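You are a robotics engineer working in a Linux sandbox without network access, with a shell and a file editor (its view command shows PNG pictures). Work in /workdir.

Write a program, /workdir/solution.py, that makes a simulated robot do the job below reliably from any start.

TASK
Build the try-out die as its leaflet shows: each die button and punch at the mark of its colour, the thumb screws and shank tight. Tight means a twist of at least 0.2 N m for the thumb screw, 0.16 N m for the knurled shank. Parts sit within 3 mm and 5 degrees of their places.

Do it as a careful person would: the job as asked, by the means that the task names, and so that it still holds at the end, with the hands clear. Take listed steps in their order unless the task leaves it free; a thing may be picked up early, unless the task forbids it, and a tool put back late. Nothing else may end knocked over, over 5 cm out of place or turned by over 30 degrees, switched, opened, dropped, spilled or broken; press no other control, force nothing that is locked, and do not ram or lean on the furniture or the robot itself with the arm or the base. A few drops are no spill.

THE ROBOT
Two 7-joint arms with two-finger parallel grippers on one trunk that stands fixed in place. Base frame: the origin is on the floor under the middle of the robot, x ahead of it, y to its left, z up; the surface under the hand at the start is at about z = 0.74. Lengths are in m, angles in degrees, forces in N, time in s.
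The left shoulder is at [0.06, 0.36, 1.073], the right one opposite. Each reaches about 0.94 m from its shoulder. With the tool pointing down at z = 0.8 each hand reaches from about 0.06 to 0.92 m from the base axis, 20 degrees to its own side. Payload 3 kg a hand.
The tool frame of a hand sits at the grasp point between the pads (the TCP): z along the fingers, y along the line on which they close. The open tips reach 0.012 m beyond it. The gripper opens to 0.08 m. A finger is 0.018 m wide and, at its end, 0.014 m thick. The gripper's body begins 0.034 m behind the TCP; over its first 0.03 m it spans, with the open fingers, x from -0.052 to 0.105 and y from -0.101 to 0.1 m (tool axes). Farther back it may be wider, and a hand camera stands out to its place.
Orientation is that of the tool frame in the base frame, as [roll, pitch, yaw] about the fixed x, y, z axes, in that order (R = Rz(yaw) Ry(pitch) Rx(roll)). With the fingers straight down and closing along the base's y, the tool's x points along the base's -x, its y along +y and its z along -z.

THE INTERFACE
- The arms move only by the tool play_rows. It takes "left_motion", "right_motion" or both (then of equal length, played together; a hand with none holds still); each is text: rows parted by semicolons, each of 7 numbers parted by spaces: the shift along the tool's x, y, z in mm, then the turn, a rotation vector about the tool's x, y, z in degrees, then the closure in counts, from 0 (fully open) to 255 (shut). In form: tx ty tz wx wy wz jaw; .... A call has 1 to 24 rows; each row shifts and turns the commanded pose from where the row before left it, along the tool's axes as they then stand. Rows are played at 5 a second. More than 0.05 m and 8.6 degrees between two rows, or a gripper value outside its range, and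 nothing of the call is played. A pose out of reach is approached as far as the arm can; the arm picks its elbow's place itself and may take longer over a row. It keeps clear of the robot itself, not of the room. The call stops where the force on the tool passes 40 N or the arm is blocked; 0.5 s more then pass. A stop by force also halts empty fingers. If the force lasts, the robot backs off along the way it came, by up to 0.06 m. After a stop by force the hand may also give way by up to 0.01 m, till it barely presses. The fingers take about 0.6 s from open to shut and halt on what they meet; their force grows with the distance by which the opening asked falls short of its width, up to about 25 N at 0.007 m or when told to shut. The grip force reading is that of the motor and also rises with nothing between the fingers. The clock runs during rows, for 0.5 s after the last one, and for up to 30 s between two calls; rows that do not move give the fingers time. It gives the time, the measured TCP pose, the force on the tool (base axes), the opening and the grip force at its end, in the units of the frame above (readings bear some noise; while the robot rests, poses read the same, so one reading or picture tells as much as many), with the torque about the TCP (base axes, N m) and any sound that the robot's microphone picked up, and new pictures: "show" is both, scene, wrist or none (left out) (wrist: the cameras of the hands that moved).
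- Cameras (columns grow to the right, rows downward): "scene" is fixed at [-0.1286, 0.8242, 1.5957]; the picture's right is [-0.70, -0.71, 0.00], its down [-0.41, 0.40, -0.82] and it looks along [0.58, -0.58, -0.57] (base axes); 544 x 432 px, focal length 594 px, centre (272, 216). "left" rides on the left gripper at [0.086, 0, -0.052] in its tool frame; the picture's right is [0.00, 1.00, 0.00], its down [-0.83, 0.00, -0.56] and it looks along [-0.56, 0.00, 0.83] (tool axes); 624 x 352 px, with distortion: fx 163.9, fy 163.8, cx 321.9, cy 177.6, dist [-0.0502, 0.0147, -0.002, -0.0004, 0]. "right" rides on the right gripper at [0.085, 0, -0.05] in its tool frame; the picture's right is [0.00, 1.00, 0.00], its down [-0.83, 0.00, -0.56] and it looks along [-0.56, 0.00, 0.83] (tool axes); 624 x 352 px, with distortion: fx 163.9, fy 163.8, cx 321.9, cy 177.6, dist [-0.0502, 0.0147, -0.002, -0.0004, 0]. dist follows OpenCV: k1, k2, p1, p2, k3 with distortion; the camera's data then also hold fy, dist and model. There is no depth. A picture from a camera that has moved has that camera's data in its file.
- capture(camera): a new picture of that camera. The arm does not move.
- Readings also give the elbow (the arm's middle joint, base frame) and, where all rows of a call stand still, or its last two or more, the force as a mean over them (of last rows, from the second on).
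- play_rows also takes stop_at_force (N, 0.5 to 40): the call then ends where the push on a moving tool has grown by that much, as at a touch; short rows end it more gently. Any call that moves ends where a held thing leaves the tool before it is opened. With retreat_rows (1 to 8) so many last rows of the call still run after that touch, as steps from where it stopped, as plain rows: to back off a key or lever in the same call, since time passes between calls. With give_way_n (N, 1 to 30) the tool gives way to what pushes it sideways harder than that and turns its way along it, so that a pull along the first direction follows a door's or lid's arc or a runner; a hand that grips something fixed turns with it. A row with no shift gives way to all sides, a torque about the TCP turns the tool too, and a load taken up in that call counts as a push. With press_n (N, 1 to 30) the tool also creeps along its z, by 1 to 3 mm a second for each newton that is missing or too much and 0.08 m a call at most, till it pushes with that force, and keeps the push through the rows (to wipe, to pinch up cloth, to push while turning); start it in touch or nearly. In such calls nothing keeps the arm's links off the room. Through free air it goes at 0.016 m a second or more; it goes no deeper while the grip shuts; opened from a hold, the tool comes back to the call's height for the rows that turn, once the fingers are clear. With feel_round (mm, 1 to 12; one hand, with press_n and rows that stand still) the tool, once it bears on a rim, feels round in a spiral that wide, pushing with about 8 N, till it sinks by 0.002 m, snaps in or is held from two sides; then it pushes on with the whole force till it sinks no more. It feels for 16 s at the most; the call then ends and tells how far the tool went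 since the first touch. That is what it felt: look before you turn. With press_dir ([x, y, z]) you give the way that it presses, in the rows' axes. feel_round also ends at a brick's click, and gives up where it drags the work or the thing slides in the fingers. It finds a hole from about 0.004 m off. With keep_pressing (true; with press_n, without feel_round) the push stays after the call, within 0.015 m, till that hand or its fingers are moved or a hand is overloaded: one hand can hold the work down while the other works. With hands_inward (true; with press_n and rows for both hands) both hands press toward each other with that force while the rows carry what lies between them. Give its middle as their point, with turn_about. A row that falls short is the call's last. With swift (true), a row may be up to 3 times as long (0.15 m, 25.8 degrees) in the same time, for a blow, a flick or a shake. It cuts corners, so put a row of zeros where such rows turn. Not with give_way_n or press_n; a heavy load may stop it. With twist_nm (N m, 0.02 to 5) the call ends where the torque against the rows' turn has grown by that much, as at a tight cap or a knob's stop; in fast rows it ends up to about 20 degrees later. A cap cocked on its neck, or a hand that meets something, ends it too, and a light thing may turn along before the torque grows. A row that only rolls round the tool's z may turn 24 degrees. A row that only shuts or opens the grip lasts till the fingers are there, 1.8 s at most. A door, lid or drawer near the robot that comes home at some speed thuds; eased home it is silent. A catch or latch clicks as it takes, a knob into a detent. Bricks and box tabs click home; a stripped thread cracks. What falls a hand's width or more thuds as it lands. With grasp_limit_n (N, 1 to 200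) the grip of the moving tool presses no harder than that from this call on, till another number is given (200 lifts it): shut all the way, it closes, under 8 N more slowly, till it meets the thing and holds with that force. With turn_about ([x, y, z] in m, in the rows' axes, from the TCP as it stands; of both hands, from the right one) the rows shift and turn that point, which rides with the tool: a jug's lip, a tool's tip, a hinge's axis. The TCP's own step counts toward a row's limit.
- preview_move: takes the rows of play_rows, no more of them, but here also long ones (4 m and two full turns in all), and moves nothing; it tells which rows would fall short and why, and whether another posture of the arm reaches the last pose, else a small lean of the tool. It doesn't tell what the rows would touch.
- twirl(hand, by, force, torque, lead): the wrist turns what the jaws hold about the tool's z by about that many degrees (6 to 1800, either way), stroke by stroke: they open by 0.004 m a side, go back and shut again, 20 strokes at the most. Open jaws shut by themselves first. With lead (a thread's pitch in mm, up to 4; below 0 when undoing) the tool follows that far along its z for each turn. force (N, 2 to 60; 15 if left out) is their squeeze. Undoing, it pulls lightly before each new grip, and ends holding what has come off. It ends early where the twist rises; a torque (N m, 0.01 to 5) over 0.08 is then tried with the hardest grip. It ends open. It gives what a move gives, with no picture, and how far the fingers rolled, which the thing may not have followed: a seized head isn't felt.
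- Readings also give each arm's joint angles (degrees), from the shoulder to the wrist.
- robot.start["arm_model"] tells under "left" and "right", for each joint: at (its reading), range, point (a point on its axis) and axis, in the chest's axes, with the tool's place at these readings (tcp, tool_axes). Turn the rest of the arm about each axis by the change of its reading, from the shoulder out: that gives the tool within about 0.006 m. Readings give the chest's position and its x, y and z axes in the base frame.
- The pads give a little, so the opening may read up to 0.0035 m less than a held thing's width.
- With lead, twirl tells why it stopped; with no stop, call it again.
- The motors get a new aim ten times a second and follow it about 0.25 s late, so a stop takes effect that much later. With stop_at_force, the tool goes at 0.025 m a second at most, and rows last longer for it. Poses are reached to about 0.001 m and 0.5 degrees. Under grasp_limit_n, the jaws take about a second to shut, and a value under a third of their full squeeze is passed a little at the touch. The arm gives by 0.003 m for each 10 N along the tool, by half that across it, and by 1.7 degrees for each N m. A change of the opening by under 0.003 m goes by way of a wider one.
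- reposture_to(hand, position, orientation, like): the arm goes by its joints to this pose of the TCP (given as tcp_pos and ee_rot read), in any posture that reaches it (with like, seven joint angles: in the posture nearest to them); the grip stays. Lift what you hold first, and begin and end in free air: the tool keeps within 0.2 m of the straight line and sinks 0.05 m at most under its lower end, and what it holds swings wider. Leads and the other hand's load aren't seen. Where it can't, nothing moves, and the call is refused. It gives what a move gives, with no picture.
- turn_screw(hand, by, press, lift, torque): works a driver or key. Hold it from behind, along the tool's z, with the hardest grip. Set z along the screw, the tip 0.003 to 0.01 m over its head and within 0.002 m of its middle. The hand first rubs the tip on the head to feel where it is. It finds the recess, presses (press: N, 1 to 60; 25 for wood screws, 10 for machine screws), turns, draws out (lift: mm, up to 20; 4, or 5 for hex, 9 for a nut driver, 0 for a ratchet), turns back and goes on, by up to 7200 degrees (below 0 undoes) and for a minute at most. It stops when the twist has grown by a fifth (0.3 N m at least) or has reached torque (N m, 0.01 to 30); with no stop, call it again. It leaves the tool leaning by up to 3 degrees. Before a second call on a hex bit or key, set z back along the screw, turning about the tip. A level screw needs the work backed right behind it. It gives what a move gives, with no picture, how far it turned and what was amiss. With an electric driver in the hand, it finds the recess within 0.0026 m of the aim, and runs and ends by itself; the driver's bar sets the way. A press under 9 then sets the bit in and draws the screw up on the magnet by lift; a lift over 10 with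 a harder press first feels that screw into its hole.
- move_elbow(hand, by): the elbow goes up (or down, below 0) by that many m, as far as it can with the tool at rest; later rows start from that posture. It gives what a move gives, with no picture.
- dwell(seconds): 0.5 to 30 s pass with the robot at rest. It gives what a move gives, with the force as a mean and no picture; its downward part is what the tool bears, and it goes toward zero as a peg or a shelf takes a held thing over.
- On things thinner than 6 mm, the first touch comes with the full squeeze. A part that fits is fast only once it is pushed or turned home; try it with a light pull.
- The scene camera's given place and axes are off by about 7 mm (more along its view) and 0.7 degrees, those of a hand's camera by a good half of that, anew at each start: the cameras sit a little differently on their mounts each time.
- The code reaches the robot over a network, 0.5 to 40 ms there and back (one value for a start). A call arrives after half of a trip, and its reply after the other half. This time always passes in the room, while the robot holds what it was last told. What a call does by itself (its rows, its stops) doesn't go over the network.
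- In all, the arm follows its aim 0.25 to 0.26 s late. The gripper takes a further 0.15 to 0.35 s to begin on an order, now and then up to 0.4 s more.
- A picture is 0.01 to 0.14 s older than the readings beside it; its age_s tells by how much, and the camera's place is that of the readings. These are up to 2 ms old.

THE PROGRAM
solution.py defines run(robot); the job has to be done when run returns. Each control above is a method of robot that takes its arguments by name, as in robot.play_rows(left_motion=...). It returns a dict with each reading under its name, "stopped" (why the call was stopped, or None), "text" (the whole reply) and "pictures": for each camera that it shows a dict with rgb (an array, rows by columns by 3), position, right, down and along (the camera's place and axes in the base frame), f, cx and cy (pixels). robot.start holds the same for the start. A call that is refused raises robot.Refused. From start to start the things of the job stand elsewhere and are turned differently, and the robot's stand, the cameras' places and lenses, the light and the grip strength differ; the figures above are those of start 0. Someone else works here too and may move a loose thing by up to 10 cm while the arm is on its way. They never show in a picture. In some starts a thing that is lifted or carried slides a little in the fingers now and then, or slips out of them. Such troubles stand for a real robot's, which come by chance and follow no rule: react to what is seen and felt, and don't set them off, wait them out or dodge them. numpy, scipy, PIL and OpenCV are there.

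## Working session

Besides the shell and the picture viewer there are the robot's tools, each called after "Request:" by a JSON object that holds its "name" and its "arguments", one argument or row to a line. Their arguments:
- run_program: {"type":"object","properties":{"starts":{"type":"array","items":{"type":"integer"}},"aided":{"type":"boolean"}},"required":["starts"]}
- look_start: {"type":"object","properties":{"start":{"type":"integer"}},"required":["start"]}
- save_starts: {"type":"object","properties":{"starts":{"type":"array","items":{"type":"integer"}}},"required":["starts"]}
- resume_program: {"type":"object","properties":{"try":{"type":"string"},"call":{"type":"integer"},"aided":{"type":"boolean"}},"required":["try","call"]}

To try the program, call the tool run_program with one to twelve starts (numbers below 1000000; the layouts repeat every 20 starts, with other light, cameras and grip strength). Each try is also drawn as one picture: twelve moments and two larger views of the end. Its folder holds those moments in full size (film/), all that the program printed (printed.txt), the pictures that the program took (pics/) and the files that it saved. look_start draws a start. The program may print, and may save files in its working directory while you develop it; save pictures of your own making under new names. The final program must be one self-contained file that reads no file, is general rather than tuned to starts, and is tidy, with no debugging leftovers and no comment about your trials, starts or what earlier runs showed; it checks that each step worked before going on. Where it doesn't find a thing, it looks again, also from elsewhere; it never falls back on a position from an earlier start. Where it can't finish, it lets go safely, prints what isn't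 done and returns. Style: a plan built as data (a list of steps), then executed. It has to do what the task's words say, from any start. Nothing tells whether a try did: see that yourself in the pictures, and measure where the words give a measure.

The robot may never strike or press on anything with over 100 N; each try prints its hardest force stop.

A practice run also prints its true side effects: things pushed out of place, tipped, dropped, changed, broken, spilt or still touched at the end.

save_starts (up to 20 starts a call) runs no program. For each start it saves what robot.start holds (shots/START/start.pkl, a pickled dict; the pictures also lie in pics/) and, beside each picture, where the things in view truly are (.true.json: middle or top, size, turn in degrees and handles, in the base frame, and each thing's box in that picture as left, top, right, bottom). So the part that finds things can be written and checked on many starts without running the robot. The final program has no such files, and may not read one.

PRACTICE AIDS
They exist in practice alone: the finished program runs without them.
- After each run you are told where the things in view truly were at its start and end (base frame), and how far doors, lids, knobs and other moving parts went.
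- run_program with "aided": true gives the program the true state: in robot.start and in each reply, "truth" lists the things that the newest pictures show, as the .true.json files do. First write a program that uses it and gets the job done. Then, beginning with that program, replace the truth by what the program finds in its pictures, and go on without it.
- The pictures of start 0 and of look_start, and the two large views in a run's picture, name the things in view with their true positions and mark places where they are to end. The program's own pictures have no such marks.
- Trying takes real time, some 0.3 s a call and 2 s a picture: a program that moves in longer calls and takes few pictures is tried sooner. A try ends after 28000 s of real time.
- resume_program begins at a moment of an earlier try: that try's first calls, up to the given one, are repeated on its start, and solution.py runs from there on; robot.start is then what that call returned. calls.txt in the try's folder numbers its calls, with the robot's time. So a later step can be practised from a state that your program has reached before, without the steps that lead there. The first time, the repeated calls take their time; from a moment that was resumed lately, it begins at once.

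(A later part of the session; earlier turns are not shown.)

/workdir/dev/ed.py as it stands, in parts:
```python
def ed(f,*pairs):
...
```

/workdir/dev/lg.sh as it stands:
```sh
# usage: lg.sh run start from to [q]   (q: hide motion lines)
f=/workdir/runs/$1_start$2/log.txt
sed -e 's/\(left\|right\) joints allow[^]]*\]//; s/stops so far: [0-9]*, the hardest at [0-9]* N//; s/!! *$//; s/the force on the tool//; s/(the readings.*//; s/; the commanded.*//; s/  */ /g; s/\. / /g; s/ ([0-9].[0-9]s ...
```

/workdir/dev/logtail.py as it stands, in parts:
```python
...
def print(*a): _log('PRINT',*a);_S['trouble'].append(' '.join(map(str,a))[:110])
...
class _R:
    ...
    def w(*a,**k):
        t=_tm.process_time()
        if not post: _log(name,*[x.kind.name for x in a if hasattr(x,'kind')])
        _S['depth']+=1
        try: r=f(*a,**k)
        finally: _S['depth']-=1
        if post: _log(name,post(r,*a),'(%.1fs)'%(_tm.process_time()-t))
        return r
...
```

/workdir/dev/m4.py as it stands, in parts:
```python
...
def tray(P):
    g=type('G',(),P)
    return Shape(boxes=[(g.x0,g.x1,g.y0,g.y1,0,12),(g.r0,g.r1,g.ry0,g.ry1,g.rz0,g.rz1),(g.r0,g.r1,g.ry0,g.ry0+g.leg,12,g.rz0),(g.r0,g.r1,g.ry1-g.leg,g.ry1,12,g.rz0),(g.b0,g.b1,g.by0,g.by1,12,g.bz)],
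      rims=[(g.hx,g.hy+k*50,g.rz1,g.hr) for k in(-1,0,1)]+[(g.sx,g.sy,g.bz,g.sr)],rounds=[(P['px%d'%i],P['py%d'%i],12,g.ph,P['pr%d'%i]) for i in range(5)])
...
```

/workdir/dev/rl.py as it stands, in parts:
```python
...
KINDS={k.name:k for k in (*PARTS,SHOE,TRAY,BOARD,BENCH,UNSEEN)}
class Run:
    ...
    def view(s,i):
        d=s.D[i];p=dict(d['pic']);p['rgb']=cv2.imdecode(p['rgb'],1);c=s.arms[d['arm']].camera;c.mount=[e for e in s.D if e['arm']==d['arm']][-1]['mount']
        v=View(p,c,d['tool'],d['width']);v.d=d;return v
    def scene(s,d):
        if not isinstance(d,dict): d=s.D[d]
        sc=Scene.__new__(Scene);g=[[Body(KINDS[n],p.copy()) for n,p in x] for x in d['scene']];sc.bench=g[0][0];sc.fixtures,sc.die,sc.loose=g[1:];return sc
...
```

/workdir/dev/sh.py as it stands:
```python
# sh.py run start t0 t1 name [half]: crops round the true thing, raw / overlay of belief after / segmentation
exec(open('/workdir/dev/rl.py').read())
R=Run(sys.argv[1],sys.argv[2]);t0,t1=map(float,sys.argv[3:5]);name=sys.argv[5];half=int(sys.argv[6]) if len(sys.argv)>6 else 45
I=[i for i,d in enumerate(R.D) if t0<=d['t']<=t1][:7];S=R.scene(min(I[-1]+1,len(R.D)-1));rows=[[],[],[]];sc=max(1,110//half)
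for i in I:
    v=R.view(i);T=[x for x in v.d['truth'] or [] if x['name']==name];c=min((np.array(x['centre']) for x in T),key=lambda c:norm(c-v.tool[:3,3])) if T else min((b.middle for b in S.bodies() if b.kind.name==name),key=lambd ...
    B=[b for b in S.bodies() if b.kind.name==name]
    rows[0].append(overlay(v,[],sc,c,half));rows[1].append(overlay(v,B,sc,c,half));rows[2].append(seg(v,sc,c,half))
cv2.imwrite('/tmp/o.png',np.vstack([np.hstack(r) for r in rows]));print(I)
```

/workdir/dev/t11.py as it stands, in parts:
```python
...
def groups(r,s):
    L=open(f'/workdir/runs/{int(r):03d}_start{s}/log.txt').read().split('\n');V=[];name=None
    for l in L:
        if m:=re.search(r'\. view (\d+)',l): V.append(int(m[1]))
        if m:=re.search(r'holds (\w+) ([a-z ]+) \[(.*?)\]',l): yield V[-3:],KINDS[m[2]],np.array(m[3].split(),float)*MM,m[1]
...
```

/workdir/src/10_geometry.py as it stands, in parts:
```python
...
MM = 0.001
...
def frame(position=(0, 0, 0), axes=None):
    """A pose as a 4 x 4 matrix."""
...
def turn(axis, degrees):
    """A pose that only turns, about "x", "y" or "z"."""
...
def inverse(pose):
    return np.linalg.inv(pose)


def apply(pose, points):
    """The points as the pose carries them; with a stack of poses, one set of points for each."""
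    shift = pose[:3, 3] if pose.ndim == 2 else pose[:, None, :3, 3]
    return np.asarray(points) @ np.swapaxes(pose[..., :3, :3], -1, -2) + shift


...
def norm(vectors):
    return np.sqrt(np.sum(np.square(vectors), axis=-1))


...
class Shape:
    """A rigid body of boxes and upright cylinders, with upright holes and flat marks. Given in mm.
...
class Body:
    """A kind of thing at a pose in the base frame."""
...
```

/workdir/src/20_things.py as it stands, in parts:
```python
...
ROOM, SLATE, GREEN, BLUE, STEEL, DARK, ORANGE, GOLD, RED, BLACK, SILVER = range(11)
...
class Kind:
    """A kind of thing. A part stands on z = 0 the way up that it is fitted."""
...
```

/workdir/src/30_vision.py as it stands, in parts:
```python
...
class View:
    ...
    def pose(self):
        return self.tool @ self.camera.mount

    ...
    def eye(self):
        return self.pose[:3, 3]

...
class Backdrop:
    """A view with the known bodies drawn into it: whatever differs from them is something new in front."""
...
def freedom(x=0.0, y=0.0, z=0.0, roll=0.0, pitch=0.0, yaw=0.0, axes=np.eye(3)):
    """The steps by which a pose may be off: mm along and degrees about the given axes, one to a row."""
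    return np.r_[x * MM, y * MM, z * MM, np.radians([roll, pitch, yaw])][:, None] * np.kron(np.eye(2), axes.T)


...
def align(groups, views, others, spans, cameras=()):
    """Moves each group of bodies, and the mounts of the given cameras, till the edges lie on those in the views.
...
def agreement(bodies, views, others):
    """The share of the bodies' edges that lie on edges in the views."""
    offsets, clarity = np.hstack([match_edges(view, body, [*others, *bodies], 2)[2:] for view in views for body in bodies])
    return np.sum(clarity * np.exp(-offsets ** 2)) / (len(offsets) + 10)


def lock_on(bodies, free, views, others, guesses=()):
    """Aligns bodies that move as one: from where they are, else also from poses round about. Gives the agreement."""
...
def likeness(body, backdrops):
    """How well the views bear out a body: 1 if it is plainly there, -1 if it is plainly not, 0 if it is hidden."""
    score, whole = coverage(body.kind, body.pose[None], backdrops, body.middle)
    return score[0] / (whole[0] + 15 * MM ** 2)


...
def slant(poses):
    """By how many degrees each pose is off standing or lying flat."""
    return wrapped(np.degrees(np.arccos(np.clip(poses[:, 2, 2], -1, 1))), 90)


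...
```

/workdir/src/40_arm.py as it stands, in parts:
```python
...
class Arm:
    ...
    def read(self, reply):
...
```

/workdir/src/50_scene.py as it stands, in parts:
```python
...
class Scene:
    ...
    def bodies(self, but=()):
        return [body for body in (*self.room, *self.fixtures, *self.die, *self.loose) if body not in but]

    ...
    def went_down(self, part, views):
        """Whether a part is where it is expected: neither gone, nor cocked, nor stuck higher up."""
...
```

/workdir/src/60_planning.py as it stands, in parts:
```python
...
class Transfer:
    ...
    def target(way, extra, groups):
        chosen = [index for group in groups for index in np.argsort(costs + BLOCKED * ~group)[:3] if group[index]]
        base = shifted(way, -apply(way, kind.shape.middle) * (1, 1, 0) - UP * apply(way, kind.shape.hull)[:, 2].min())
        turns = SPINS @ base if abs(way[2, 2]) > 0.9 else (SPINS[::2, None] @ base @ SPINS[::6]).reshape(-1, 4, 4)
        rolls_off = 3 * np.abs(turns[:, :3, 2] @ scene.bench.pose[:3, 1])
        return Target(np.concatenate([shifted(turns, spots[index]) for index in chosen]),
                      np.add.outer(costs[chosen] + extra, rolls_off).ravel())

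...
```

View /tmp/o.png

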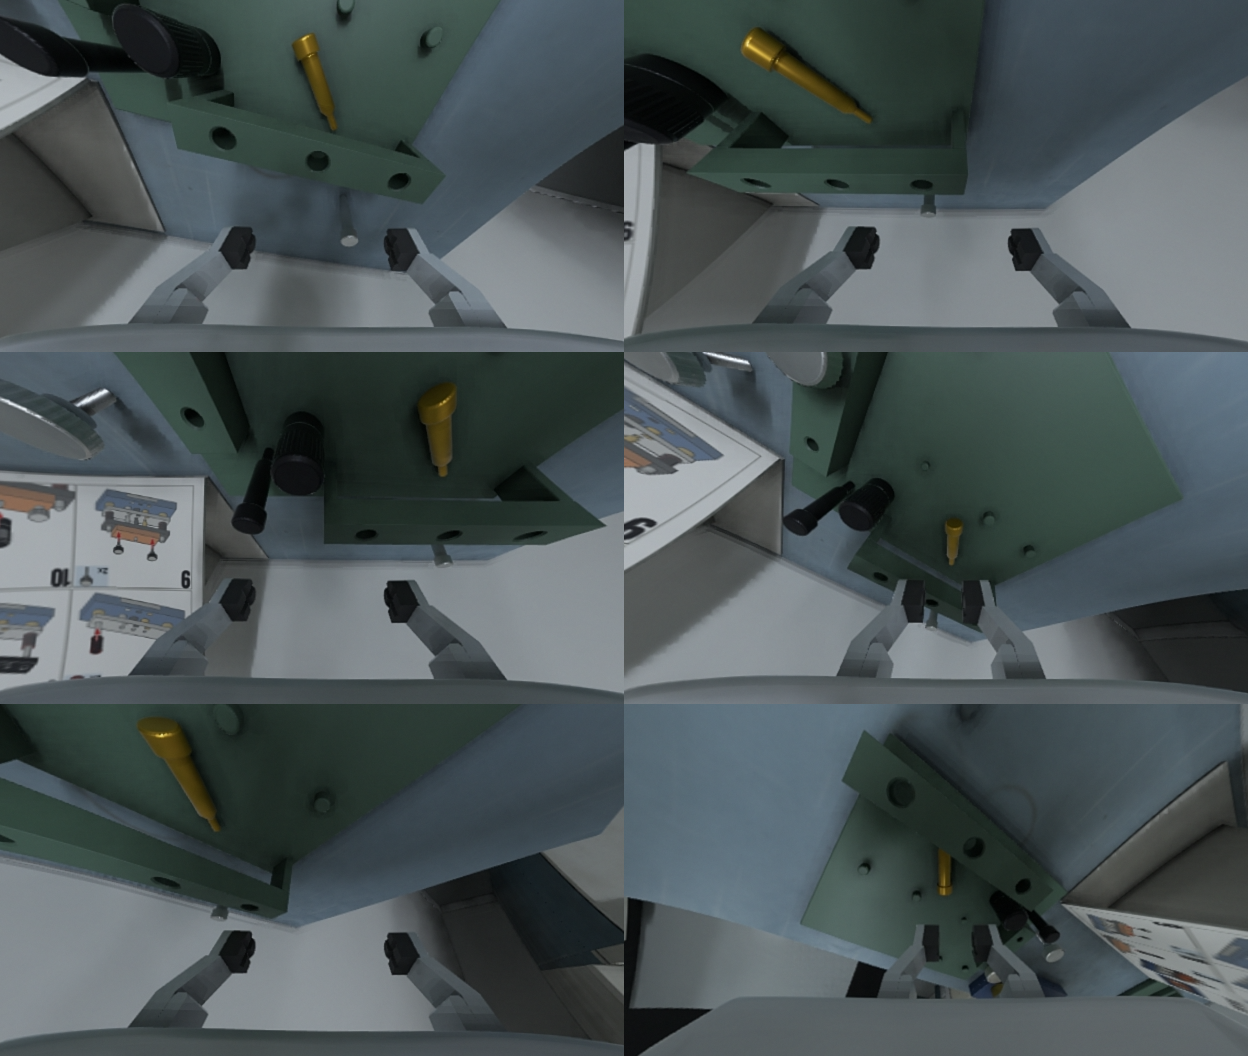

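```bash
cd /workdir && cat > /tmp/a.py <<'E'
exec(open('/workdir/dev/rl.py').read())
for run,st,idx in ((19,51,110),(19,46,150),(19,59,150)):
  R=Run(run,st);sc=R.scene(idx);tray=sc.fixtures[0]
  for x,y in ((0, 95), (0, 36), (0, -26), (-72, -93), (-72, -45), (-72, 50), (-72, 95)):
    p=apply(tray.pose,np.array([x,y,16])*MM)
    c=[]
    for i,d in enumerate(R.D):
        if i<60: continue
        m=d['tool']@d['mount'];q=apply(inverse(m),p)
        if q[2]>0 and abs(q[0]/q[2])<1.4 and -1<q[1]/q[2]<0.3 and all(norm((b[1][:3,3]-p)[:2])>.02 for b in d['scene'][3]): c.append((norm(q),i))
    vs=[R.view(i) for _,i in sorted(c)[:5]]
    if not vs: continue
    best=[]
    for r in np.arange(1.5,7,.5):
      for h in range(16,25):
        k=Kind('peg',GREEN,Shape(rounds=[(x,y,12,h,r)],spacing=1));b=Body(k,tray.pose);align([([b],freedom(.5,.5))],vs,[],(2,1.5));best.append((round(agreement([b],vs,[]),2),r,h))
    print(st,x,y,np.round([a for a,_ in sorted(c)[:5]],2),[tuple(map(float,b)) for b in sorted(best)[-3:]],flush=True)
E
OMP_NUM_THREADS=1 python /tmp/a.py
```

```text
51 0 95 [0.11 0.13 0.13 0.14 0.14] [(0.34, 2.0, 17.0), (0.34, 2.0, 19.0), (0.36, 1.5, 21.0)]
51 0 36 [0.13 0.14 0.14 0.15 0.17] [(0.58, 4.0, 20.0), (0.6, 4.5, 20.0), (0.61, 4.5, 19.0)]
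51 0 -26 [0.13 0.13 0.15 0.2  0.21] [(0.36, 2.0, 20.0), (0.36, 2.5, 20.0), (0.36, 2.5, 21.0)]
51 -72 -93 [0.11 0.11 0.14 0.18 0.18] [(0.53, 4.0, 19.0), (0.54, 4.0, 18.0), (0.54, 4.0, 20.0)]
51 -72 -45 [0.09 0.1  0.14 0.14 0.18] [(0.52, 4.5, 17.0), (0.53, 4.5, 18.0), (0.54, 4.0, 18.0)]
51 -72 50 [0.13 0.13 0.14 0.14 0.14] [(0.11, 5.0, 16.0), (0.11, 5.0, 19.0), (0.12, 1.5, 16.0)]
51 -72 95 [0.11 0.11 0.16 0.16 0.16] [(0.11, 5.5, 24.0), (0.11, 6.0, 24.0), (0.11, 6.5, 24.0)]
46 0 95 [0.09 0.09 0.15 0.15 0.16] [(0.35, 4.0, 16.0), (0.36, 4.0, 17.0), (0.38, 4.0, 20.0)]
46 0 36 [0.14 0.15 0.15 0.16 0.16] [(0.54, 4.5, 22.0), (0.55, 4.5, 21.0), (0.56, 4.5, 20.0)]
46 0 -26 [0.13 0.13 0.15 0.15 0.15] [(0.37, 1.5, 21.0), (0.37, 1.5, 22.0), (0.38, 1.5, 18.0)]
46 -72 -93 [0.13 0.13 0.15 0.15 0.16] [(0.55, 4.5, 21.0), (0.56, 4.0, 19.0), (0.56, 4.0, 20.0)]
46 -72 -45 [0.14 0.15 0.15 0.15 0.16] [(0.58, 3.5, 18.0), (0.58, 3.5, 19.0), (0.58, 5.0, 21.0)]
46 -72 50 [0.12 0.17 0.19 0.19 0.19] [(0.13, 2.5, 24.0), (0.13, 3.5, 16.0), (0.13, 5.0, 21.0)]
46 -72 95 [0.11 0.11 0.17 0.17 0.19] [(0.15, 2.5, 16.0), (0.15, 2.5, 17.0), (0.15, 2.5, 18.0)]
59 0 95 [0.14 0.14 0.15 0.15 0.15] [(0.29, 3.5, 17.0), (0.3, 3.0, 16.0), (0.31, 3.5, 16.0)]
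59 0 36 [0.13 0.13 0.13 0.13 0.14] [(0.44, 3.5, 20.0), (0.44, 4.0, 20.0), (0.45, 4.0, 21.0)]
59 0 -26 [0.15 0.3  0.35 0.36 0.38] [(0.36, 4.5, 16.0), (0.37, 3.5, 16.0), (0.38, 4.0, 16.0)]
59 -72 -93 [0.12 0.12 0.14 0.15 0.15] [(0.54, 5.0, 16.0), (0.55, 3.5, 18.0), (0.55, 3.5, 19.0)]
59 -72 -45 [0.14 0.14 0.14 0.14 0.14] [(0.55, 4.0, 18.0), (0.57, 4.5, 19.0), (0.58, 4.0, 19.0)]
59 -72 50 [0.1  0.1  0.14 0.14 0.14] [(0.08, 4.0, 22.0), (0.08, 4.0, 23.0), (0.09, 2.0, 19.0)]
59 -72 95 [0.1  0.11 0.13 0.13 0.13] [(0.09, 6.5, 20.0), (0.09, 6.5, 21.0), (0.09, 6.5, 23.0)]
```

```bash
cd /workdir && cat dev/ed.py; PYTHONPATH=dev python - <<'E'
from ed import ed
ed('20','rounds=[(x, y, 12, 18, 3) for x, y in ((0, 95), (0, 36), (0, -26), (-72, -93), (-72, -45), (-72, 50), (-72, 95))],','rounds=[(x, y, 12, 20, 4.5) for x, y in ((0, 95), (0, 36), (0, -26), (-72, -93), (-72, -45))],')
E
grep "holds\|went_down\|PRINT\|plan_transfer" runs/019_start70/log.txt | grep "thumb" | cut -c1-200 | head -60; OMP_NUM_THREADS=1 python dev/t11.py 19_70
```

```text
def ed(f,*pairs):
    import glob
    f=glob.glob(f'/workdir/src/{f}*')[0] if '/' not in f else f;s=open(f).read()
    for a,b in zip(pairs[::2],pairs[1::2]):
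        if isinstance(a,tuple):
            i=s.index(a[0]);j=s.index(a[1],i+1) if a[1] else len(s);s=s[:i]+b+s[j:]
        else:
            assert a in s,a;s=s.replace(a,b)
    open(f,'w').write(s)
1219.7  holds False thumb screw [605.2 -32.4 740.1] y-4.0 t1.9 err [ 0.6 -0.2  0.1] trueT 0 off [  6.4 192.6 -87.9] (0.0s)
1219.7  plan_transfer thumb screw [605.2 -32.4 740.1] y-4.0 t1.9 err [ 0.6 -0.2  0.1] trueT 0 left cost 0.7 lean 12 hold [ 6.4  0.  36.4] y180.0 t170.0 out [ 0.  0. 30.] (0.8s)
1235.1  PRINT fit the thumb screw: the thumb screw is no longer where it was
1275.5  holds False thumb screw [689.9 -54.6 750.7] y142.5 t87.0 err [ 1.4 -1.2  2.8] trueT 73 off [ 71.2 175.2 -97.2] (0.0s)
1275.5  plan_transfer thumb screw [689.9 -54.6 750.7] y142.5 t87.0 err [ 1.4 -1.2  2.8] trueT 73 BLOCKED (1.2s)
1275.5  plan_transfer thumb screw [689.9 -54.6 750.7] y142.5 t87.0 err [ 1.4 -1.2  2.8] trueT 73 BLOCKED (1.0s)
1275.5  plan_transfer thumb screw [689.9 -54.6 750.7] y142.5 t87.0 err [ 1.4 -1.2  2.8] trueT 73 right cost 9.0 lean 3 hold [-9.  0.  5.] y0.0 t90.0 out [ 0.  0. 30.] (0.7s)
1326.8  holds False thumb screw [ 678.7 -377.   752.5] y-63.4 t90.0 err [  1.7   0.  -10.5] trueT 76 off [  59.5 -151.6  -96.5] (0.0s)
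1337.2  holds False thumb screw [ 678.6 -376.7  751.3] y0.7 t87.5 err [ 0.6 -0.   4.2] trueT 73 off [  59.3 -151.7  -96.8] (0.0s)
1337.2  plan_transfer thumb screw [ 678.6 -376.7  751.3] y0.7 t87.5 err [ 0.6 -0.   4.2] trueT 73 right cost 3.7 lean 3 hold [-37.   0.   5.] y0.0 t90.0 out [ 0.  0. 30.] (0.4s)
1390.4  holds True thumb screw [ 597.9 -225.6  828. ] y-139.4 t0.0 err [ -3.1  -2.6 -34. ] trueT 14 off [0. 0. 0.] (0.0s)
1408.1  went_down False thumb screw [ 598.7 -224.7  828. ] y-139.4 t0.0 err [-4.3 -5.7 -5. ] trueT 73 (0.7s)
1418.4  holds False thumb screw [ 620.8 -206.5  857.3] y-62.4 t88.3 err [0.8 0.1 3.9] trueT 73 off [5.3 6.1 8.9] (0.0s)
1418.4  plan_transfer thumb screw [ 620.8 -206.5  857.3] y-62.4 t88.3 err [0.8 0.1 3.9] trueT 73 right cost 3.4 lean 2 hold [-37.   0.   5.] y0.0 t90.0 out [ 0.  0. 30.] (0.8s)
1468.2  holds True thumb screw [ 598.5 -225.4  828. ] y-139.1 t0.0 err [ -3.5  -2.4 -33. ] trueT 15 off [0. 0. 0.] (0.0s)
1482.9  went_down False thumb screw [ 599.2 -224.7  828. ] y-139.1 t0.0 err [-8.8 -1.7 -5. ] trueT 72 (0.7s)
1502.0  holds False thumb screw [ 623.3 -207.   857.2] y-71.7 t87.4 err [0.4 1.2 4.1] trueT 72 off [9.  2.5 9.1] (0.0s)
1502.0  plan_transfer thumb screw [ 623.3 -207.   857.2] y-71.7 t87.4 err [0.4 1.2 4.1] trueT 72 right cost 2.9 lean 7 hold [-36.4   0.   11.4] y180.0 t100.0 out [ 0.  0. 30.] (0.9s)
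1551.2  holds True thumb screw [ 599.  -224.5  828. ] y-138.6 t0.0 err [ -2.   -2.5 -33. ] trueT 15 off [0. 0. 0.] (0.0s)
1569.1  went_down True thumb screw [ 599.4 -224.6  828. ] y-138.6 t0.0 err [-10.6  -9.6  -5. ] trueT 73 (0.6s)
1581.8  holds False thumb screw [690.9  -5.3 740.2] y13.1 t0.0 err [-0.1 -0.3  0.2] trueT 0 off [ 85.8 123.2 -87.8] (0.0s)
1581.8  plan_transfer thumb screw [690.9  -5.3 740.2] y13.1 t0.0 err [-0.1 -0.3  0.2] trueT 0 left cost 0.0 lean 0 hold [-0.  0. 37.] y180.0 t180.0 out [ 0.  0. 30.] (0.2s)
1630.4  holds True thumb screw [ 604.9 -128.7  828. ] y146.5 t0.0 err [  0.9  -0.7 -31. ] trueT 1 off [0. 0. 0.] (0.0s)
1640.3  went_down True thumb screw [ 604.3 -128.9  828. ] y146.5 t0.0 err [-0.7 -0.9  0. ] trueT 0 (0.8s)
1750.7  PRINT tighten the thumb screw: the thumb screw is not tight
1792.3  PRINT tighten the thumb screw: the thumb screw is not tight
1823.2  PRINT tighten the thumb screw: the thumb screw is not tight
19_70 31 gold die button True | NOT FOUND
19_70 40 black die button True | NOT FOUND
19_70 49 silver die button True | NOT FOUND
19_70 58 brass collar True | NOT FOUND lost ['black punch']
19_70 67 brass collar True | brass collar e[ -3.9 -47.5  -0.2] T0/0 NOT FOUND
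19_70 85 die spring True | *die spring e[-11.    1.    3.2] T44/0
19_70 94 die spring True | gold punch e[  6.6 -12.1 -11.1] T112/0 *die spring e[0.4 2.3 0.6] T86/90
19_70 112 gold punch True | gold punch e[ 33.7   0.8 -10.1] T114/0
19_70 121 black punch True | black punch e[ 62.9 -11.8 -21.9] T89/0 NOT FOUND
19_70 130 silver punch True | NOT FOUND
19_70 154 thumb screw False | *thumb screw e[ 1.4 -1.2  2.8] T87/73
19_70 157 thumb screw False | thumb screw e[10.8  9.8 -2.2] T36/0 *thumb screw e[ 4.7 -1.6  4.2] T92/73
19_70 160 thumb screw False | *thumb screw e[ 0.6 -0.   4.2] T87/73
19_70 163 thumb screw True | *thumb screw e[ 0.6 -0.   4.2] T87/73 NOT FOUND
19_70 169 thumb screw False | *thumb screw e[0.8 0.1 3.9] T88/73
19_70 172 thumb screw True | thumb screw e[ 81.6  47.5 -93.9] T27/73 NOT FOUND
19_70 178 thumb screw False | *thumb screw e[0.4 1.1 3.8] T87/72
19_70 181 thumb screw True | thumb screw e[ 16.4   8.8 -11. ] T137/72
19_70 190 thumb screw True | thumb screw e[37.2  6.8  3.4] T179/0
19_70 30 74s
```

```bash
cd /workdir && OMP_NUM_THREADS=1 python dev/sh.py 19 70 1327 1350 "thumb screw" 45
```

```text
[158, 159, 160, 161]
```

View /tmp/o.png

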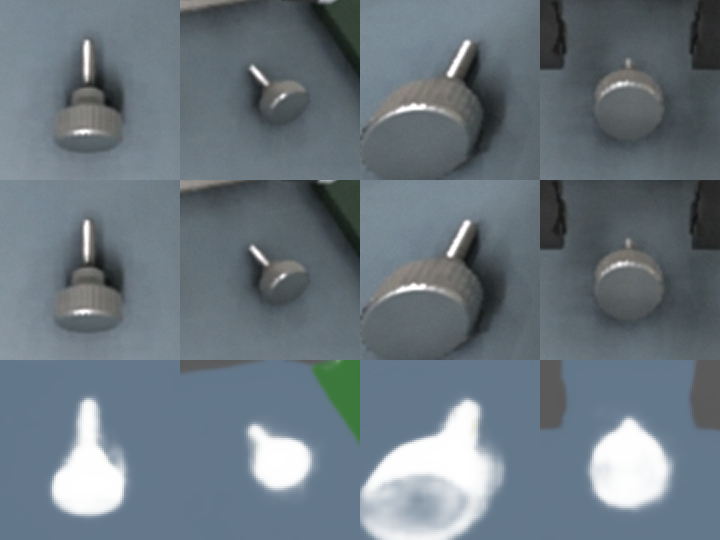

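```bash
cd /workdir && PYTHONPATH=dev python - <<'E'
from ed import ed
ed('20','''    stands: bool = True       # it stands safely on a flat place
''','''    stands: bool = True       # it stands safely on a flat place
    lies: tuple = (90,)       # how far from upright it is when it lies on a flat place
''','(55, 39), stands=False)','(55, 39), stands=False, lies=(87,))','(37, 9), stands=False)','(37, 9), stands=False, lies=(73, 90))')
ed('30',('def slant(poses):','def plausibility'),'''def slant(kind, poses):
    """By how many degrees each pose is off standing or lying on a flat place."""
    offs = np.degrees(np.arccos(np.clip(poses[:, 2, 2:3], -1, 1))) - (0, *kind.lies, 180)
    return offs[np.arange(len(offs)), np.abs(offs).argmin(1)]


''','slant(poses)) > 5','slant(kind, poses)) > 5','slant(tried)','slant(kind, tried)','* 1.6), return_index','* 2.6), return_index')
ed('50','''[turn("z", a) @ turn("y", 90) for a in range(0, 180 if kind.ends_alike else 360, 20)]''','''[turn("z", a) @ turn("y", tilt)
                              for a in range(0, 180 if kind.ends_alike else 360, 20) for tilt in kind.lies]''')
ed('60','yield target(turn("y", 90), 4,','yield target(turn("y", kind.lies[0]), 4,')
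E
cat > dev/t12.py <<'E'
# replays went_down
exec(open('/workdir/dev/rl.py').read())
import re,builtins
for n in sys.argv[1:]:
    r,s=n.split('_');R=Run(r,s);V=[];o=[];M=[];t0=time.process_time()
    def max(*a,**k):
        x=builtins.max(*a,**k)
        if isinstance(a[0],map): M.append(x*1e6)
        return x
    for l in open(f'/workdir/runs/{int(r):03d}_start{s}/log.txt'):
        if m:=re.search(r'\. view (\d+)',l): V.append(int(m[1]))
        if m:=re.search(r'went_down (\w+) ([a-z ]+) \[(.*?)\] y(\S+)',l):
            sc=R.scene(V[-1]);k=KINDS[m[2]];p=min((b for b in sc.loose+sc.die if b.kind is k),key=lambda b:norm(b.pose[:3,3]-np.array(m[3].split(),float)*MM));p.pose=frame(np.array(m[3].split(),float)*MM)@turn('z',float(m[4]));views=[R.view(i) for i in V[-3:]]
            ok=sc.went_down(p,views);O=sc.bodies(but=[p]);bad=re.search(r'trueT (\d+)',l);bad=bad and 5<int(bad[1])<175
            o.append(f"{''.join(w[0] for w in k.name.split())} {M[-2]/builtins.max(M[-1],1):.2f} a{agreement([p],views,O):.2f} l{likeness(p,[Backdrop(v,O) for v in views]):.2f}"+('' if ok else ' NO')+(' BAD' if bad else ''))
    print(n,'%.0fs'%(time.process_time()-t0),' | '.join(o).replace('0.','.'),flush=True)
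E
export OMP_NUM_THREADS=1; python dev/t11.py 19_70_154_157_160_169_178; python dev/t12.py 19_70 19_46 19_59 19_49; cat /tmp/label.txt | tail -3
```

```text
19_70_154_157_160_169_178 157 thumb screw False | thumb screw e[14.3 10.5 -2.8] T39/0 *thumb screw e[ 5.5 -1.4  3.7] T91/73
19_70_154_157_160_169_178 5 7s
19_70 20s gdb .40 a.83 l.81 | bdb .44 a.55 l.71 | sdb .57 a.71 l.73 | bc .35 a.67 l.78 | bc .46 a.65 l.74 | gp .38 a.67 l.89 | ds .71 a.69 l.66 | ds .69 a.61 l.68 | pp .32 a.70 l.93 | gp .47 a.57 l.84 | bp .67 a.45 l.80 | sp .46 a.50 l.67 | tp .29 a.69 l.93 | ts 1.38 a.23 l.30 NO BAD | ts 3.17 a.23 l.17 NO BAD | ts .65 a.35 l.46 BAD | ts .52 a.54 l.84
19_46 23s gdb .40 a.75 l.85 | bdb .66 a.54 l.78 | sdb .51 a.52 l.67 | bc .64 a.60 l.69 | bc .48 a.45 l.72 | gp .32 a.66 l.87 | ds .73 a.59 l.62 | ds .79 a.62 l.59 | pp .32 a.69 l.94 | gp .52 a.52 l.79 | bp .80 a.36 l.83 | sp .64 a.40 l.74 | tp .34 a.76 l.92 | ts .70 a.48 l.83 | ts .56 a.57 l.82 | ts .48 a.59 l.86 | ts .54 a.54 l.80 | ks .75 a.55 l.83 | ks .60 a.62 l.75
19_59 23s gdb .31 a.60 l.84 | bdb .44 a.65 l.77 | sdb .40 a.70 l.67 | bc .50 a.55 l.79 | bc .41 a.67 l.67 | gp .44 a.69 l.88 | ds .71 a.56 l.52 | ds .69 a.70 l.66 | pp .40 a.61 l.98 | gp .58 a.48 l.83 | bp .66 a.37 l.82 | sp .46 a.41 l.72 | tp .36 a.71 l.92 | ts .61 a.52 l.79 | ts .48 a.52 l.82 | ts .57 a.53 l.80 | ts .52 a.59 l.86 | ks .66 a.65 l.73 | ks .77 a.68 l.74
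19_49 24s gdb .41 a.60 l.86 | bdb .38 a.58 l.62 | sdb .35 a.58 l.66 | bc .52 a.66 l.73 | bc .56 a.67 l.76 | gp .34 a.76 l.85 | ds .68 a.66 l.54 | ds .67 a.68 l.69 | pp .28 a.61 l.97 | gp .45 a.55 l.79 | bp .73 a.49 l.85 | sp .52 a.50 l.74 | tp .28 a.73 l.92 | ts .51 a.62 l.80 | ts .50 a.58 l.84 | ts .62 a.57 l.84 | ts .57 a.49 l.83 | ks .65 a.62 l.80 | ks .71 a.64 l.82
```

```bash
cd /workdir && export OMP_NUM_THREADS=1; (python dev/t12.py 18_33 18_36 18_37 18_41 18_45 18_50 19_65 19_51 19_54 17_22 17_23 17_28 > /tmp/t12.txt 2>&1 &) ; grep PRINT runs/019_start54/log.txt | cut -c1-150; sh dev/lg.sh 019 54 1040 1330 q
```

```text
 571.2  PRINT fit the guide plate: the guide plate slipped out of the fingers
 651.9  PRINT fit the guide plate: the top plate slipped out of the fingers
 696.2  PRINT fit the guide plate: the guide plate slipped out of the fingers
 823.6  PRINT fit the die spring: the die spring slipped out of the fingers
1047.2  PRINT fit the punch plate: the punch plate slipped out of the fingers
1233.9  PRINT fit the punch plate: the punch plate does not go in
1559.0  PRINT fit the punch plate: no punch plate is to be seen
1656.1  PRINT fit the punch plate: no punch plate is to be seen
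1044.5 check_load punch plate [ 535.8 -562.6 769.4] y90.4 t0.3 err [-0.3 0.4 0.4] trueT 0 hold [-0.1 0 14.1] y180.0 t180.0
1044.5 put punch plate
1047.2  play_ r 24 [ 595.4 -562 841.8] F [0.2, 0.3, 1.1] w 0.1 [ -11 25 -9 123 7 33 -116.] !! stopped in row 10 (right hand): the held thing left the tool
1047.2 PRINT fit the punch plate: the punch plate slipped out of the fingers
1047.2 recover
1072.7 lock_on punch plate 0.33
1072.7 lock_on punch plate 0.30
1072.7 lock_on punch plate 0.31
1086.6 lock_on punch plate 0.35
1086.6 lock_on punch plate 0.27
1086.6 lock_on punch plate 0.35
1086.6 lock_on punch plate 0.30
1086.6 plan_transfer punch plate [ 550.1 -562.1 747.5] y100.6 t3.0 err [-3.2 0.7 -0.5] trueT 26 right cost 0.7 lean 3 hold [-0 0 11.] y180.0 t180.0 out [ 0 0 30.]
1086.6 take punch plate
1104.5 lock_on punch plate 0.35
1104.5 check_load punch plate [ 549.9 -562.4 776.7] y100.7 t3.1 err [-0.4 1.5 -0.3] trueT 26 hold [ 0.6 0 11 ] y180.0 t180.0
1104.5 put punch plate
1118.5 lock_on punch plate 0.33
1118.5 check_load punch plate [591.5 -97.9 861.5] y91.4 t0.3 err [-0.5 1.1 -0.5] trueT 23 hold [ 0.6 0 11 ] y180.0 t180.0
1124.2  play_ r 17 give_=2 stop_=10 [590.2 -97.9 856.4] F [-1.0, -0.2, -5.0] w 41.2 !! stopped in row 5 (right hand): changed by as much as was asked
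1125.5  play_ r 16 give_=2 stop_=10 [590.1 -98 856.3] F [-0.4, 0.9, -5.0] w 41.2 !! stopped in row 4 (right hand): changed by as much as was asked
1129.3  play_ r 5 press=8 feel_=4 [587.9 -95.2 848.8] F [1.1, 0.8, -6.5] w 41.2 !! the right tool went since the first touch: [-0.0016, 0.0017, -0.0066] stopped in row 5 
1130.6  play_ r 13 give_=2 stop_=10 [588 -95.2 848.8] F [0.4, 1.3, -5.4] w 41.2 !! stopped in row 4 (right hand): changed by as much as was asked
1135.4  play_ r 5 press=8 feel_=8 [587.6 -95.2 848.9] F [1.9, 1.7, -4.1] w 41.2 !! the right tool went since the first touch: [-0.0003, 0.0, 0.0001] stopped in row 5 (rig
1136.8  play_ r 13 give_=2 stop_=10 [587.8 -95.2 848.7] F [-0.1, 1.8, -5.3] w 41.2 !! stopped in row 5 (right hand): changed by as much as was asked
1142.2  play_ r 5 press=8 feel_=8 [587.6 -95.4 848.6] F [0.8, 0.9, -5.1] w 41.2 !! the right tool went since the first touch: [-0.0002, -0.0002, -0.0001] stopped in row 5
1143.6  play_ r 13 give_=2 stop_=10 [587.6 -95.4 848.6] F [-0.1, 0.5, -4.8] w 41.2 !! stopped in row 5 (right hand): changed by as much as was asked
1143.6 lower False
1147.6 lock_on punch plate 0.35
1147.6 check_load punch plate [590.7 -97.2 859.5] y91.4 t1.4 err [-0.3 -0 -0.5] trueT 25 hold [ 1.3 0 10.4] y179.9 t178.7
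1153.3  play_ r 17 give_=2 stop_=10 [590.9 -96.1 857 ] F [-0.7, -0.5, -4.0] w 41.2 !! stopped in row 5 (right hand): changed by as much as was asked
1157.4  play_ r 5 press=8 feel_=4 [587.9 -95.5 848.8] F [1.0, 1.4, -4.1] w 40.9 !! the right tool went since the first touch: [-0.003, 0.0002, -0.0082] stopped in row 5 (
1158.8  play_ r 13 give_=2 stop_=10 [587.9 -95.5 848.8] F [0.4, 0.5, -5.5] w 40.9 !! stopped in row 5 (right hand): changed by as much as was asked
1164.1  play_ r 5 press=8 feel_=8 [587.7 -95.6 848.7] F [0.8, 1.3, -4.4] w 40.9 !! the right tool went since the first touch: [-0.0002, -0.0001, -0.0001] stopped in row 5
1165.4  play_ r 13 give_=2 stop_=10 [587.7 -95.6 848.6] F [-1.8, -0.1, -2.6] w 40.9 !! stopped in row 5 (right hand): changed by as much as was asked
1170.7  play_ r 5 press=8 feel_=8 [587.6 -95.6 848.6] F [2.2, 1.2, -4.1] w 40.7 !! the right tool went since the first touch: [-0.0001, 0.0, 0.0] stopped in row 5 (right 
1172.1  play_ r 13 give_=2 stop_=10 [587.6 -95.6 848.6] F [0.5, 1.2, -5.2] w 40.7 !! stopped in row 5 (right hand): changed by as much as was asked
1172.1 lower False
1176.1 lock_on punch plate 0.37
1176.1 check_load punch plate [590 -96.8 859.1] y91.6 t0.2 err [0 0.2 0.1] trueT 26 hold [ 1.3 0 10.4] y179.9 t178.7
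1181.8  play_ r 17 give_=2 stop_=10 [589.7 -95.8 856.4] F [0.5, 0.0, -6.0] w 40.7 !! stopped in row 5 (right hand): changed by as much as was asked
1183.1  play_ r 17 give_=2 stop_=10 [589.1 -95.5 855.4] F [-1.3, -0.7, -5.9] w 40.7 !! stopped in row 5 (right hand): changed by as much as was asked
1184.4  play_ r 16 give_=2 stop_=10 [588.6 -95.4 855 ] F [0.2, 0.1, -6.6] w 40.7 !! stopped in row 4 (right hand): changed by as much as was asked
1190.2  play_ r 5 press=8 feel_=4 [587.3 -95.8 848.9] F [1.6, 2.5, -3.8] w 40.9 !! the right tool went since the first touch: [-0.0005, -0.0004, -0.0001] stopped in row 5
1191.5  play_ r 13 give_=2 stop_=10 [587.6 -95.7 848.7] F [1.0, 0.8, -5.2] w 40.9 !! stopped in row 5 (right hand): changed by as much as was asked
1196.2  play_ r 5 press=8 feel_=8 [587.2 -95.7 848.9] F [2.1, 2.0, -4.9] w 40.9 !! the right tool went since the first touch: [-0.0004, 0.0, 0.0002] stopped in row 5 (rig
1197.5  play_ r 13 give_=2 stop_=10 [587.4 -95.7 848.7] F [0.1, 1.0, -5.9] w 40.9 !! stopped in row 4 (right hand): changed by as much as was asked
1202.8  play_ r 5 press=8 feel_=8 [587.3 -95.7 848.8] F [1.0, 1.6, -5.9] w 40.8 !! the right tool went since the first touch: [-0.0002, 0.0, 0.0001] stopped in row 5 (rig
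1204.2  play_ r 13 give_=2 stop_=10 [587.3 -95.7 848.8] F [0.3, 0.9, -4.3] w 40.8 !! stopped in row 5 (right hand): changed by as much as was asked
1204.2 lower False
1208.3 lock_on punch plate 0.34
1208.3 check_load punch plate [590.9 -98 856.8] y90.6 t1.4 err [-0.1 0.1 -1.2] trueT 28 hold [ 1.7 0.5 11.5] y-179.4 t177.3
1214.0  play_ r 17 give_=2 stop_=10 [589.3 -95.5 856.7] F [-0.8, 0.9, -5.1] w 40.8 !! stopped in row 5 (right hand): changed by as much as was asked
1215.3  play_ r 16 give_=2 stop_=10 [589.1 -95.6 856.6] F [-1.3, -0.9, -6.0] w 40.8 !! stopped in row 4 (right hand): changed by as much as was asked
1218.1  play_ r 5 press=8 feel_=4 [587.3 -95.9 849.4] F [0.3, 0.1, -3.7] w 40.3 !! the right tool went since the first touch: [-0.0015, -0.0006, -0.0068] stopped in row 5
1219.5  play_ r 13 give_=2 stop_=10 [587.2 -96.1 851.7] F [-6.0, -1.2, 5.2] w 31.5 !! stopped in row 4 (right hand): changed by as much as was asked
1228.7  play_ r 5 press=8 feel_=8 [571.1 -97.1 818.9] F [0.2, 0.1, 0.9] w 12.4 !! the right tool went since the first touch: [-0.0095, -0.0018, -0.0313] stopped in row 5 
1230.8 lower False
1233.9 PRINT fit the punch plate: the punch plate does not go in
1233.9 recover
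1248.6 lock_on punch plate 0.22
1248.6 check_load punch plate [ 554 -574.2 776.8] y-79.4 t3.0 err [ 2.7 -11.2 6.8] trueT 87 hold [-10.6 0.4 11.8] y-179.4 t177.6
1256.2 lock_on punch plate 0.19
1256.2 check_load punch plate [ 549.2 -562 776.4] y100.5 t3.0 err [-3.1 10.9 7.4] trueT 93 hold [-10.6 0.4 11.8] y-179.4 t177.6
1261.3  play_ r 12 give_=2 stop_=10 [ 551.4 -573.4 772.5] F [-0.3, -0.1, -3.9] w 12.4 !! stopped in row 6 (right hand): changed by as much as was asked
1262.6  play_ r 10 give_=2 stop_=10 [ 551.4 -573.3 772.5] F [-0.5, -0.1, -4.9] w 12.4 !! stopped in row 4 (right hand): changed by as much as was asked
1279.5  play_ r 5 press=8 feel_=4 [ 552.8 -573.4 772.5] F [0.9, 1.5, -0.5] w 12.4 !! the right tool went since the first touch: [0.0009, 0.0001, 0.0001]
1280.5  play_ r 10 give_=2 stop_=10 [ 552.3 -574.5 772.5] F [-0.3, -0.7, -5.4] w 12.4 !! stopped in row 3 (right hand): changed by as much as was asked
1297.5  play_ r 5 press=8 feel_=8 [ 553.6 -568.7 772.6] F [-1.5, 0.9, 3.7] w 12.4 !! the right tool went since the first touch: [0.0009, 0.0057, 0.0001]
1298.7  play_ r 10 give_=2 stop_=10 [ 553.1 -568 772.6] F [0.1, 0.7, -5.5] w 12.4 !! stopped in row 4 (right hand): changed by as much as was asked
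1316.6  play_ r 5 press=8 feel_=8 [ 551.3 -569.4 772.7] F [-1.4, 0.8, -0.1] w 12.4 !! the right tool went since the first touch: [-0.0019, 0.0051, -0.0002]
1317.3  play_ r 10 give_=2 stop_=10 [ 551.1 -569 772.7] F [0.2, -0.7, -5.8] w 12.4 !! stopped in row 2 (right hand): changed by as much as was asked
1317.3 lower False
1320.9 lock_on punch plate 0.18
1320.9 check_load punch plate [ 549.7 -561.9 777.6] y100.8 t2.9 err [-3.6 13 7.5] trueT 93 hold [-10.6 0.4 11.8] y-179.4 t177.6
1324.4  play_ r 12 give_=2 stop_=10 [ 553 -574.1 772.6] F [-0.8, -0.1, -4.9] w 12.4 !! stopped in row 6 (right hand): changed by as much as was asked
1325.8  play_ r 10 give_=2 stop_=10 [ 553.1 -574.2 772.6] F [0.4, 0.3, -5.1] w 12.4 !! stopped in row 4 (right hand): changed by as much as was asked
```

```bash
cd /workdir && grep -h -B3 "check_load .* plate" runs/01[789]_*/log.txt | grep "play_" | sed 's/.* w \([0-9.]*\).*/\1/' | sort -n | uniq -c | tr '\n' ';'; echo; for k in "die button" "collar" "spring" "punch \[" "screw" "shank"; do echo "$k"; grep -h -B3 "check_load .*$k" runs/01[789]_*/log.txt | grep "play_" | sed 's/.* w \([0-9.]*\).*/\1/' | sort -n | uniq | tr '\n' ' '; echo; done; OMP_NUM_THREADS=1 python dev/sh.py 19 54 1075 1100 "punch plate" 110
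```

```text
      4 12.4;      1 39.5;      6 39.6;     18 39.7;     73 39.8;     45 39.9;     59 40.0;     18 40.1;      6 40.2;      2 40.4;      1 40.7;      1 40.8;      3 41.2;
die button
14.2 14.3 14.4 14.5 14.6 14.7 14.8 14.9 15.0 15.1 15.2 15.3 15.4 18.9 
collar
22.2 22.3 22.4 22.5 22.6 22.7 22.8 22.9 23.0 23.1 23.2 23.3 23.4 23.5 23.6 
spring
20.3 20.5 20.6 20.7 20.8 20.9 21.0 21.1 21.2 21.3 21.5 21.7 29.8 29.9 
punch \[
13.0 13.1 13.3 13.4 13.5 13.6 13.7 13.8 13.9 14.0 14.1 14.2 14.3 57.9 58.0 
screw
4.0 23.5 23.7 23.8 23.9 24.0 24.1 
shank
24.1 24.2 24.3 24.5 24.7 
[136, 137, 138, 139]
```

View /tmp/o.png

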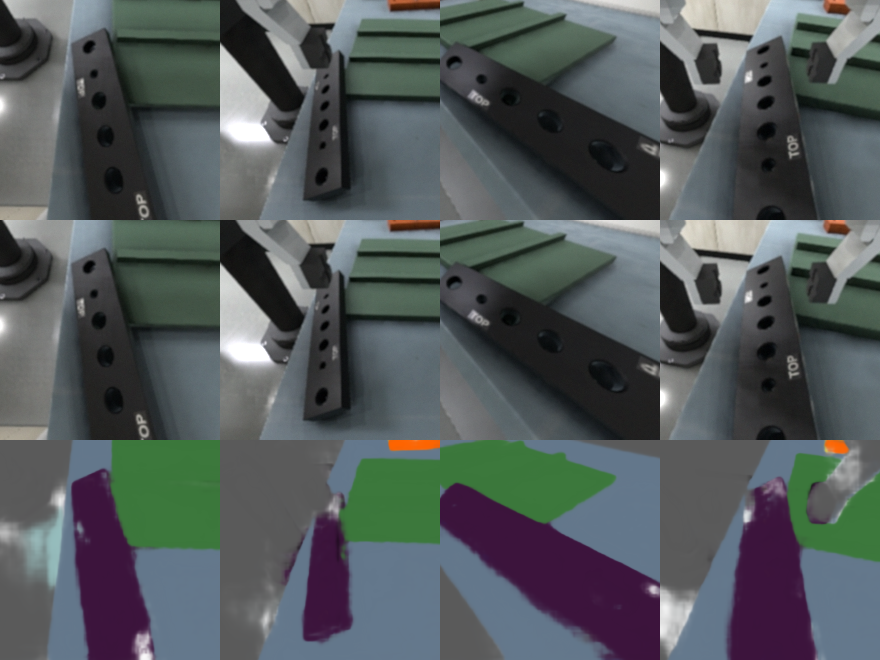

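```bash
cd /workdir && cat /tmp/t12.txt | tr '|' '\n' | awk '{n=NF; if($n=="NO"||$n=="BAD") {print "X",$0} else print $(n-3),$(n-2),$(n-1),$n}' > /tmp/x.txt; grep "^X" /tmp/x.txt; for k in gdb bdb sdb bc ds gp pp tp bp sp ts ks; do echo $k $(grep "^$k " /tmp/x.txt | awk '{print $4}' | sort | head -4) $(grep "^$k " /tmp/x.txt | awk '{print $2}' | sort -rn | head -3); done
PYTHONPATH=dev python - <<'E'
from ed import ed
ed('50',('        ways, anchors, levels = [turn("z", a) for a in range(0, 180, 10)]','    poses = []'),'''        tilts = [np.eye(4), turn("x", 25), turn("x", -25), turn("y", 9), turn("y", -9)]
        ways = [turn("z", a) @ tilt for a in range(0, 180, 10) for tilt in tilts]
        anchors, levels = (shape.middle,), (0, 12 * MM, 22 * MM)
''','freedom(15, 15, 4, 2, 2, 6)','freedom(15, 15, 4, 4, 4, 6)',
'''            lock_on([part], freedom(4, 4, 1, 1, 1, 2), views, others)
''','''            rolled = [part.pose @ about_middle @ turn("x", a) @ inverse(about_middle) for a in (-30, -15, 15, 30)]
            lock_on([part], freedom(4, 4, 1, 3, 1, 2, part.pose[:3, :3]), views, others, rolled)
''')
E
OMP_NUM_THREADS=1 python dev/t11.py 19_54_138; grep "holds.*plate" runs/019_start54/log.txt | cut -c1-150
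```

```text
gdb l.84 .41
bdb l.77 .44
sdb l.66 .57
bc l.61 l.74 .54 .39
ds l.60 l.63 .74 .71
gp l.82 l.86 .55 .37
pp l.92 .28
tp l.92 .40
bp l.83 .68
sp l.69 .61
ts l.80 l.85 l.85 l.86 .59 .56 .49
ks l.77 l.78 .76 .65
19_54_138 1 4s
 546.3  holds False guide plate [ 732.9 -446.2  762.1] y-92.4 t0.0 err [-0.1 -0.2  0.1] trueT 0 off [ 142.6 -349.6  -15.9] (0.0s)
 599.5  holds False guide plate [ 704.3 -441.4  761.9] y-88.9 t0.0 err [ 0.3 -0.4 -0.1] trueT 0 off [ 114.1 -344.5  -16.1] (0.0s)
 676.9  holds False guide plate [ 704.2 -441.3  762.1] y-88.9 t0.0 err [ 0.2 -0.3  0.1] trueT 0 off [ 113.9 -344.5  -15.9] (0.0s)
 720.8  holds False guide plate [ 708.1 -443.   762.1] y-89.2 t0.0 err [0.1 0.  0.1] trueT 0 off [ 117.9 -346.1  -15.9] (0.0s)
 766.1  holds True guide plate [590.3 -96.9 778. ] y-88.7 t0.0 err [  1.3   0.1 -74. ] trueT 0 off [0. 0. 0.] (0.0s)
 992.4  holds False punch plate [ 531.9 -413.9  739.8] y90.1 t0.0 err [-0.1  0.1 -0.2] trueT 0 off [ -58.6 -317.6  -78.2] (0.0s)
1016.4  holds False punch plate [ 533.3 -566.8  739.8] y90.1 t0.0 err [   1.3 -152.8   -0.2] trueT 0 off [ -57.3 -470.6  -78.2] (0.0s)
1028.4  holds False punch plate [ 533.7 -563.2  740.1] y90.5 t0.0 err [-0.3 -0.2  0.1] trueT 0 off [ -56.9 -467.   -77.9] (0.0s)
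1086.6  holds False punch plate [ 550.1 -562.1  747.5] y100.6 t3.0 err [-3.2  0.7 -0.5] trueT 26 off [ -40.5 -465.3  -70.5] (0.0s)
```

```bash
cd /workdir && sh dev/lg.sh 019 54 546 700 q | grep -v play_ | cut -c1-190;  sh dev/lg.sh 019 54 985 1030 q | cut -c1-190; cat dev/p4.py
```

```text
 546.3 plan_transfer guide plate [ 732.9 -446.2 762.1] y-92.4 t0.0 err [-0.1 -0.2 0.1] trueT 0 right cost 2.1 lean 10 hold [-0.9 0 7.9] y0.0 t170.0 out [ 0 0 30.]
 546.3 take guide plate
 568.0 check_load guide plate [ 733 -444.2 791.2] y-92.1 t0.1 err [-0 -0.2 0.2] trueT 0 hold [-1.4 0 8 ] y0.0 t170.0
 568.0 put guide plate
 571.2 PRINT fit the guide plate: the guide plate slipped out of the fingers
 571.2 recover
 599.5 plan_transfer guide plate [ 704.3 -441.4 761.9] y-88.9 t0.0 err [ 0.3 -0.4 -0.1] trueT 0 BLOCKED
 599.5 plan_transfer guide plate [ 704.3 -441.4 761.9] y-88.9 t0.0 err [ 0.3 -0.4 -0.1] trueT 0 BLOCKED
 599.5 plan_transfer guide plate [ 704.3 -441.4 761.9] y-88.9 t0.0 err [ 0.3 -0.4 -0.1] trueT 0 right cost 10.2 lean 10 hold [-0.9 0 11.9] y0.0 t170.0 out [ 0 0 30.]
 599.5 plan_transfer guide plate [ 704.3 -441.4 761.9] y-88.9 t0.0 err [ 0.3 -0.4 -0.1] trueT 0 right cost 13.3 lean 0 hold [-0 0 13.5] y180.0 t180.0 out [ 0 0 30.]
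 621.2 lock_on guide plate 0.49
 621.2 plan_transfer top plate [ 660.4 -443 761.8] y88.0 t0.0 err [-0.6 -0 -0.2] trueT 0 right cost 8.7 lean 0 hold [-0 0 24.] y180.0 t180.0 out [ 0 0 30.]
 621.2 take top plate
 646.5 check_load top plate [ 661.1 -443.6 791.9] y88.1 t0.4 err [ 0.2 0.4 -0.1] trueT 1 hold [-0.2 0 23.8] y180.0 t180.0
 651.9 PRINT fit the guide plate: the top plate slipped out of the fingers
 651.9 recover
 676.9 lock_on guide plate 0.41
 676.9 plan_transfer guide plate [ 704.2 -441.3 762.1] y-88.9 t0.0 err [ 0.2 -0.3 0.1] trueT 0 right cost 1.1 lean 10 hold [-0.9 0 7.9] y0.0 t170.0 out [ 0 0 30.]
 676.9 take guide plate
 696.2 PRINT fit the guide plate: the guide plate slipped out of the fingers
 696.2 recover
 992.4 plan_transfer punch plate [ 531.9 -413.9 739.8] y90.1 t0.0 err [-0.1 0.1 -0.2] trueT 0 BLOCKED
 992.4 plan_transfer punch plate [ 531.9 -413.9 739.8] y90.1 t0.0 err [-0.1 0.1 -0.2] trueT 0 BLOCKED
 992.4 plan_transfer punch plate [ 531.9 -413.9 739.8] y90.1 t0.0 err [-0.1 0.1 -0.2] trueT 0 BLOCKED
 992.4 plan_transfer punch plate [ 531.9 -413.9 739.8] y90.1 t0.0 err [-0.1 0.1 -0.2] trueT 0 BLOCKED
 992.4 plan_push 3.1 [ 531.7 -305.9 755.8] y-179.9 t180.0 [ 0 -154 0.]
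 992.4 push punch plate
1028.4 plan_transfer punch plate [ 533.7 -563.2 740.1] y90.5 t0.0 err [-0.3 -0.2 0.1] trueT 0 right cost 2.9 lean 0 hold [-0 0 14.5] y180.0 t180.0 out [ 0 0 30.]
1028.4 take punch plate
exec(open('/workdir/dev/p3.py').read().split("\nif __name__=='__main__':\n for seed")[0])
def top(S,q,R=.2):
    im=np.full((400,400,3),255,np.uint8);I=inverse(S.bench.pose);c=apply(I,q.middle)
    for b in S.bodies():
        P=apply(I,b.hull)
        for p in P:
            u,v=int(200-(p[1]-c[1])/R*200),int(200-(p[0]-c[0])/R*200);cv2.circle(im,(u,v),1,(0,0,255) if b is q else (255,0,0) if b in S.loose else (0,int(min(p[2],.1)*2000) if p[2]>0 else 0,0),-1)
    return im
ims=[]
for seed in map(int,sys.argv[1:]):
    arms,S,seat,q=case(seed);im=top(S,q);cv2.putText(im,str(seed),(5,20),0,.7,(0,0,0));im[:,-1]=0;ims.append(im)
cv2.imwrite('/tmp/top.png',np.hstack(ims))
```

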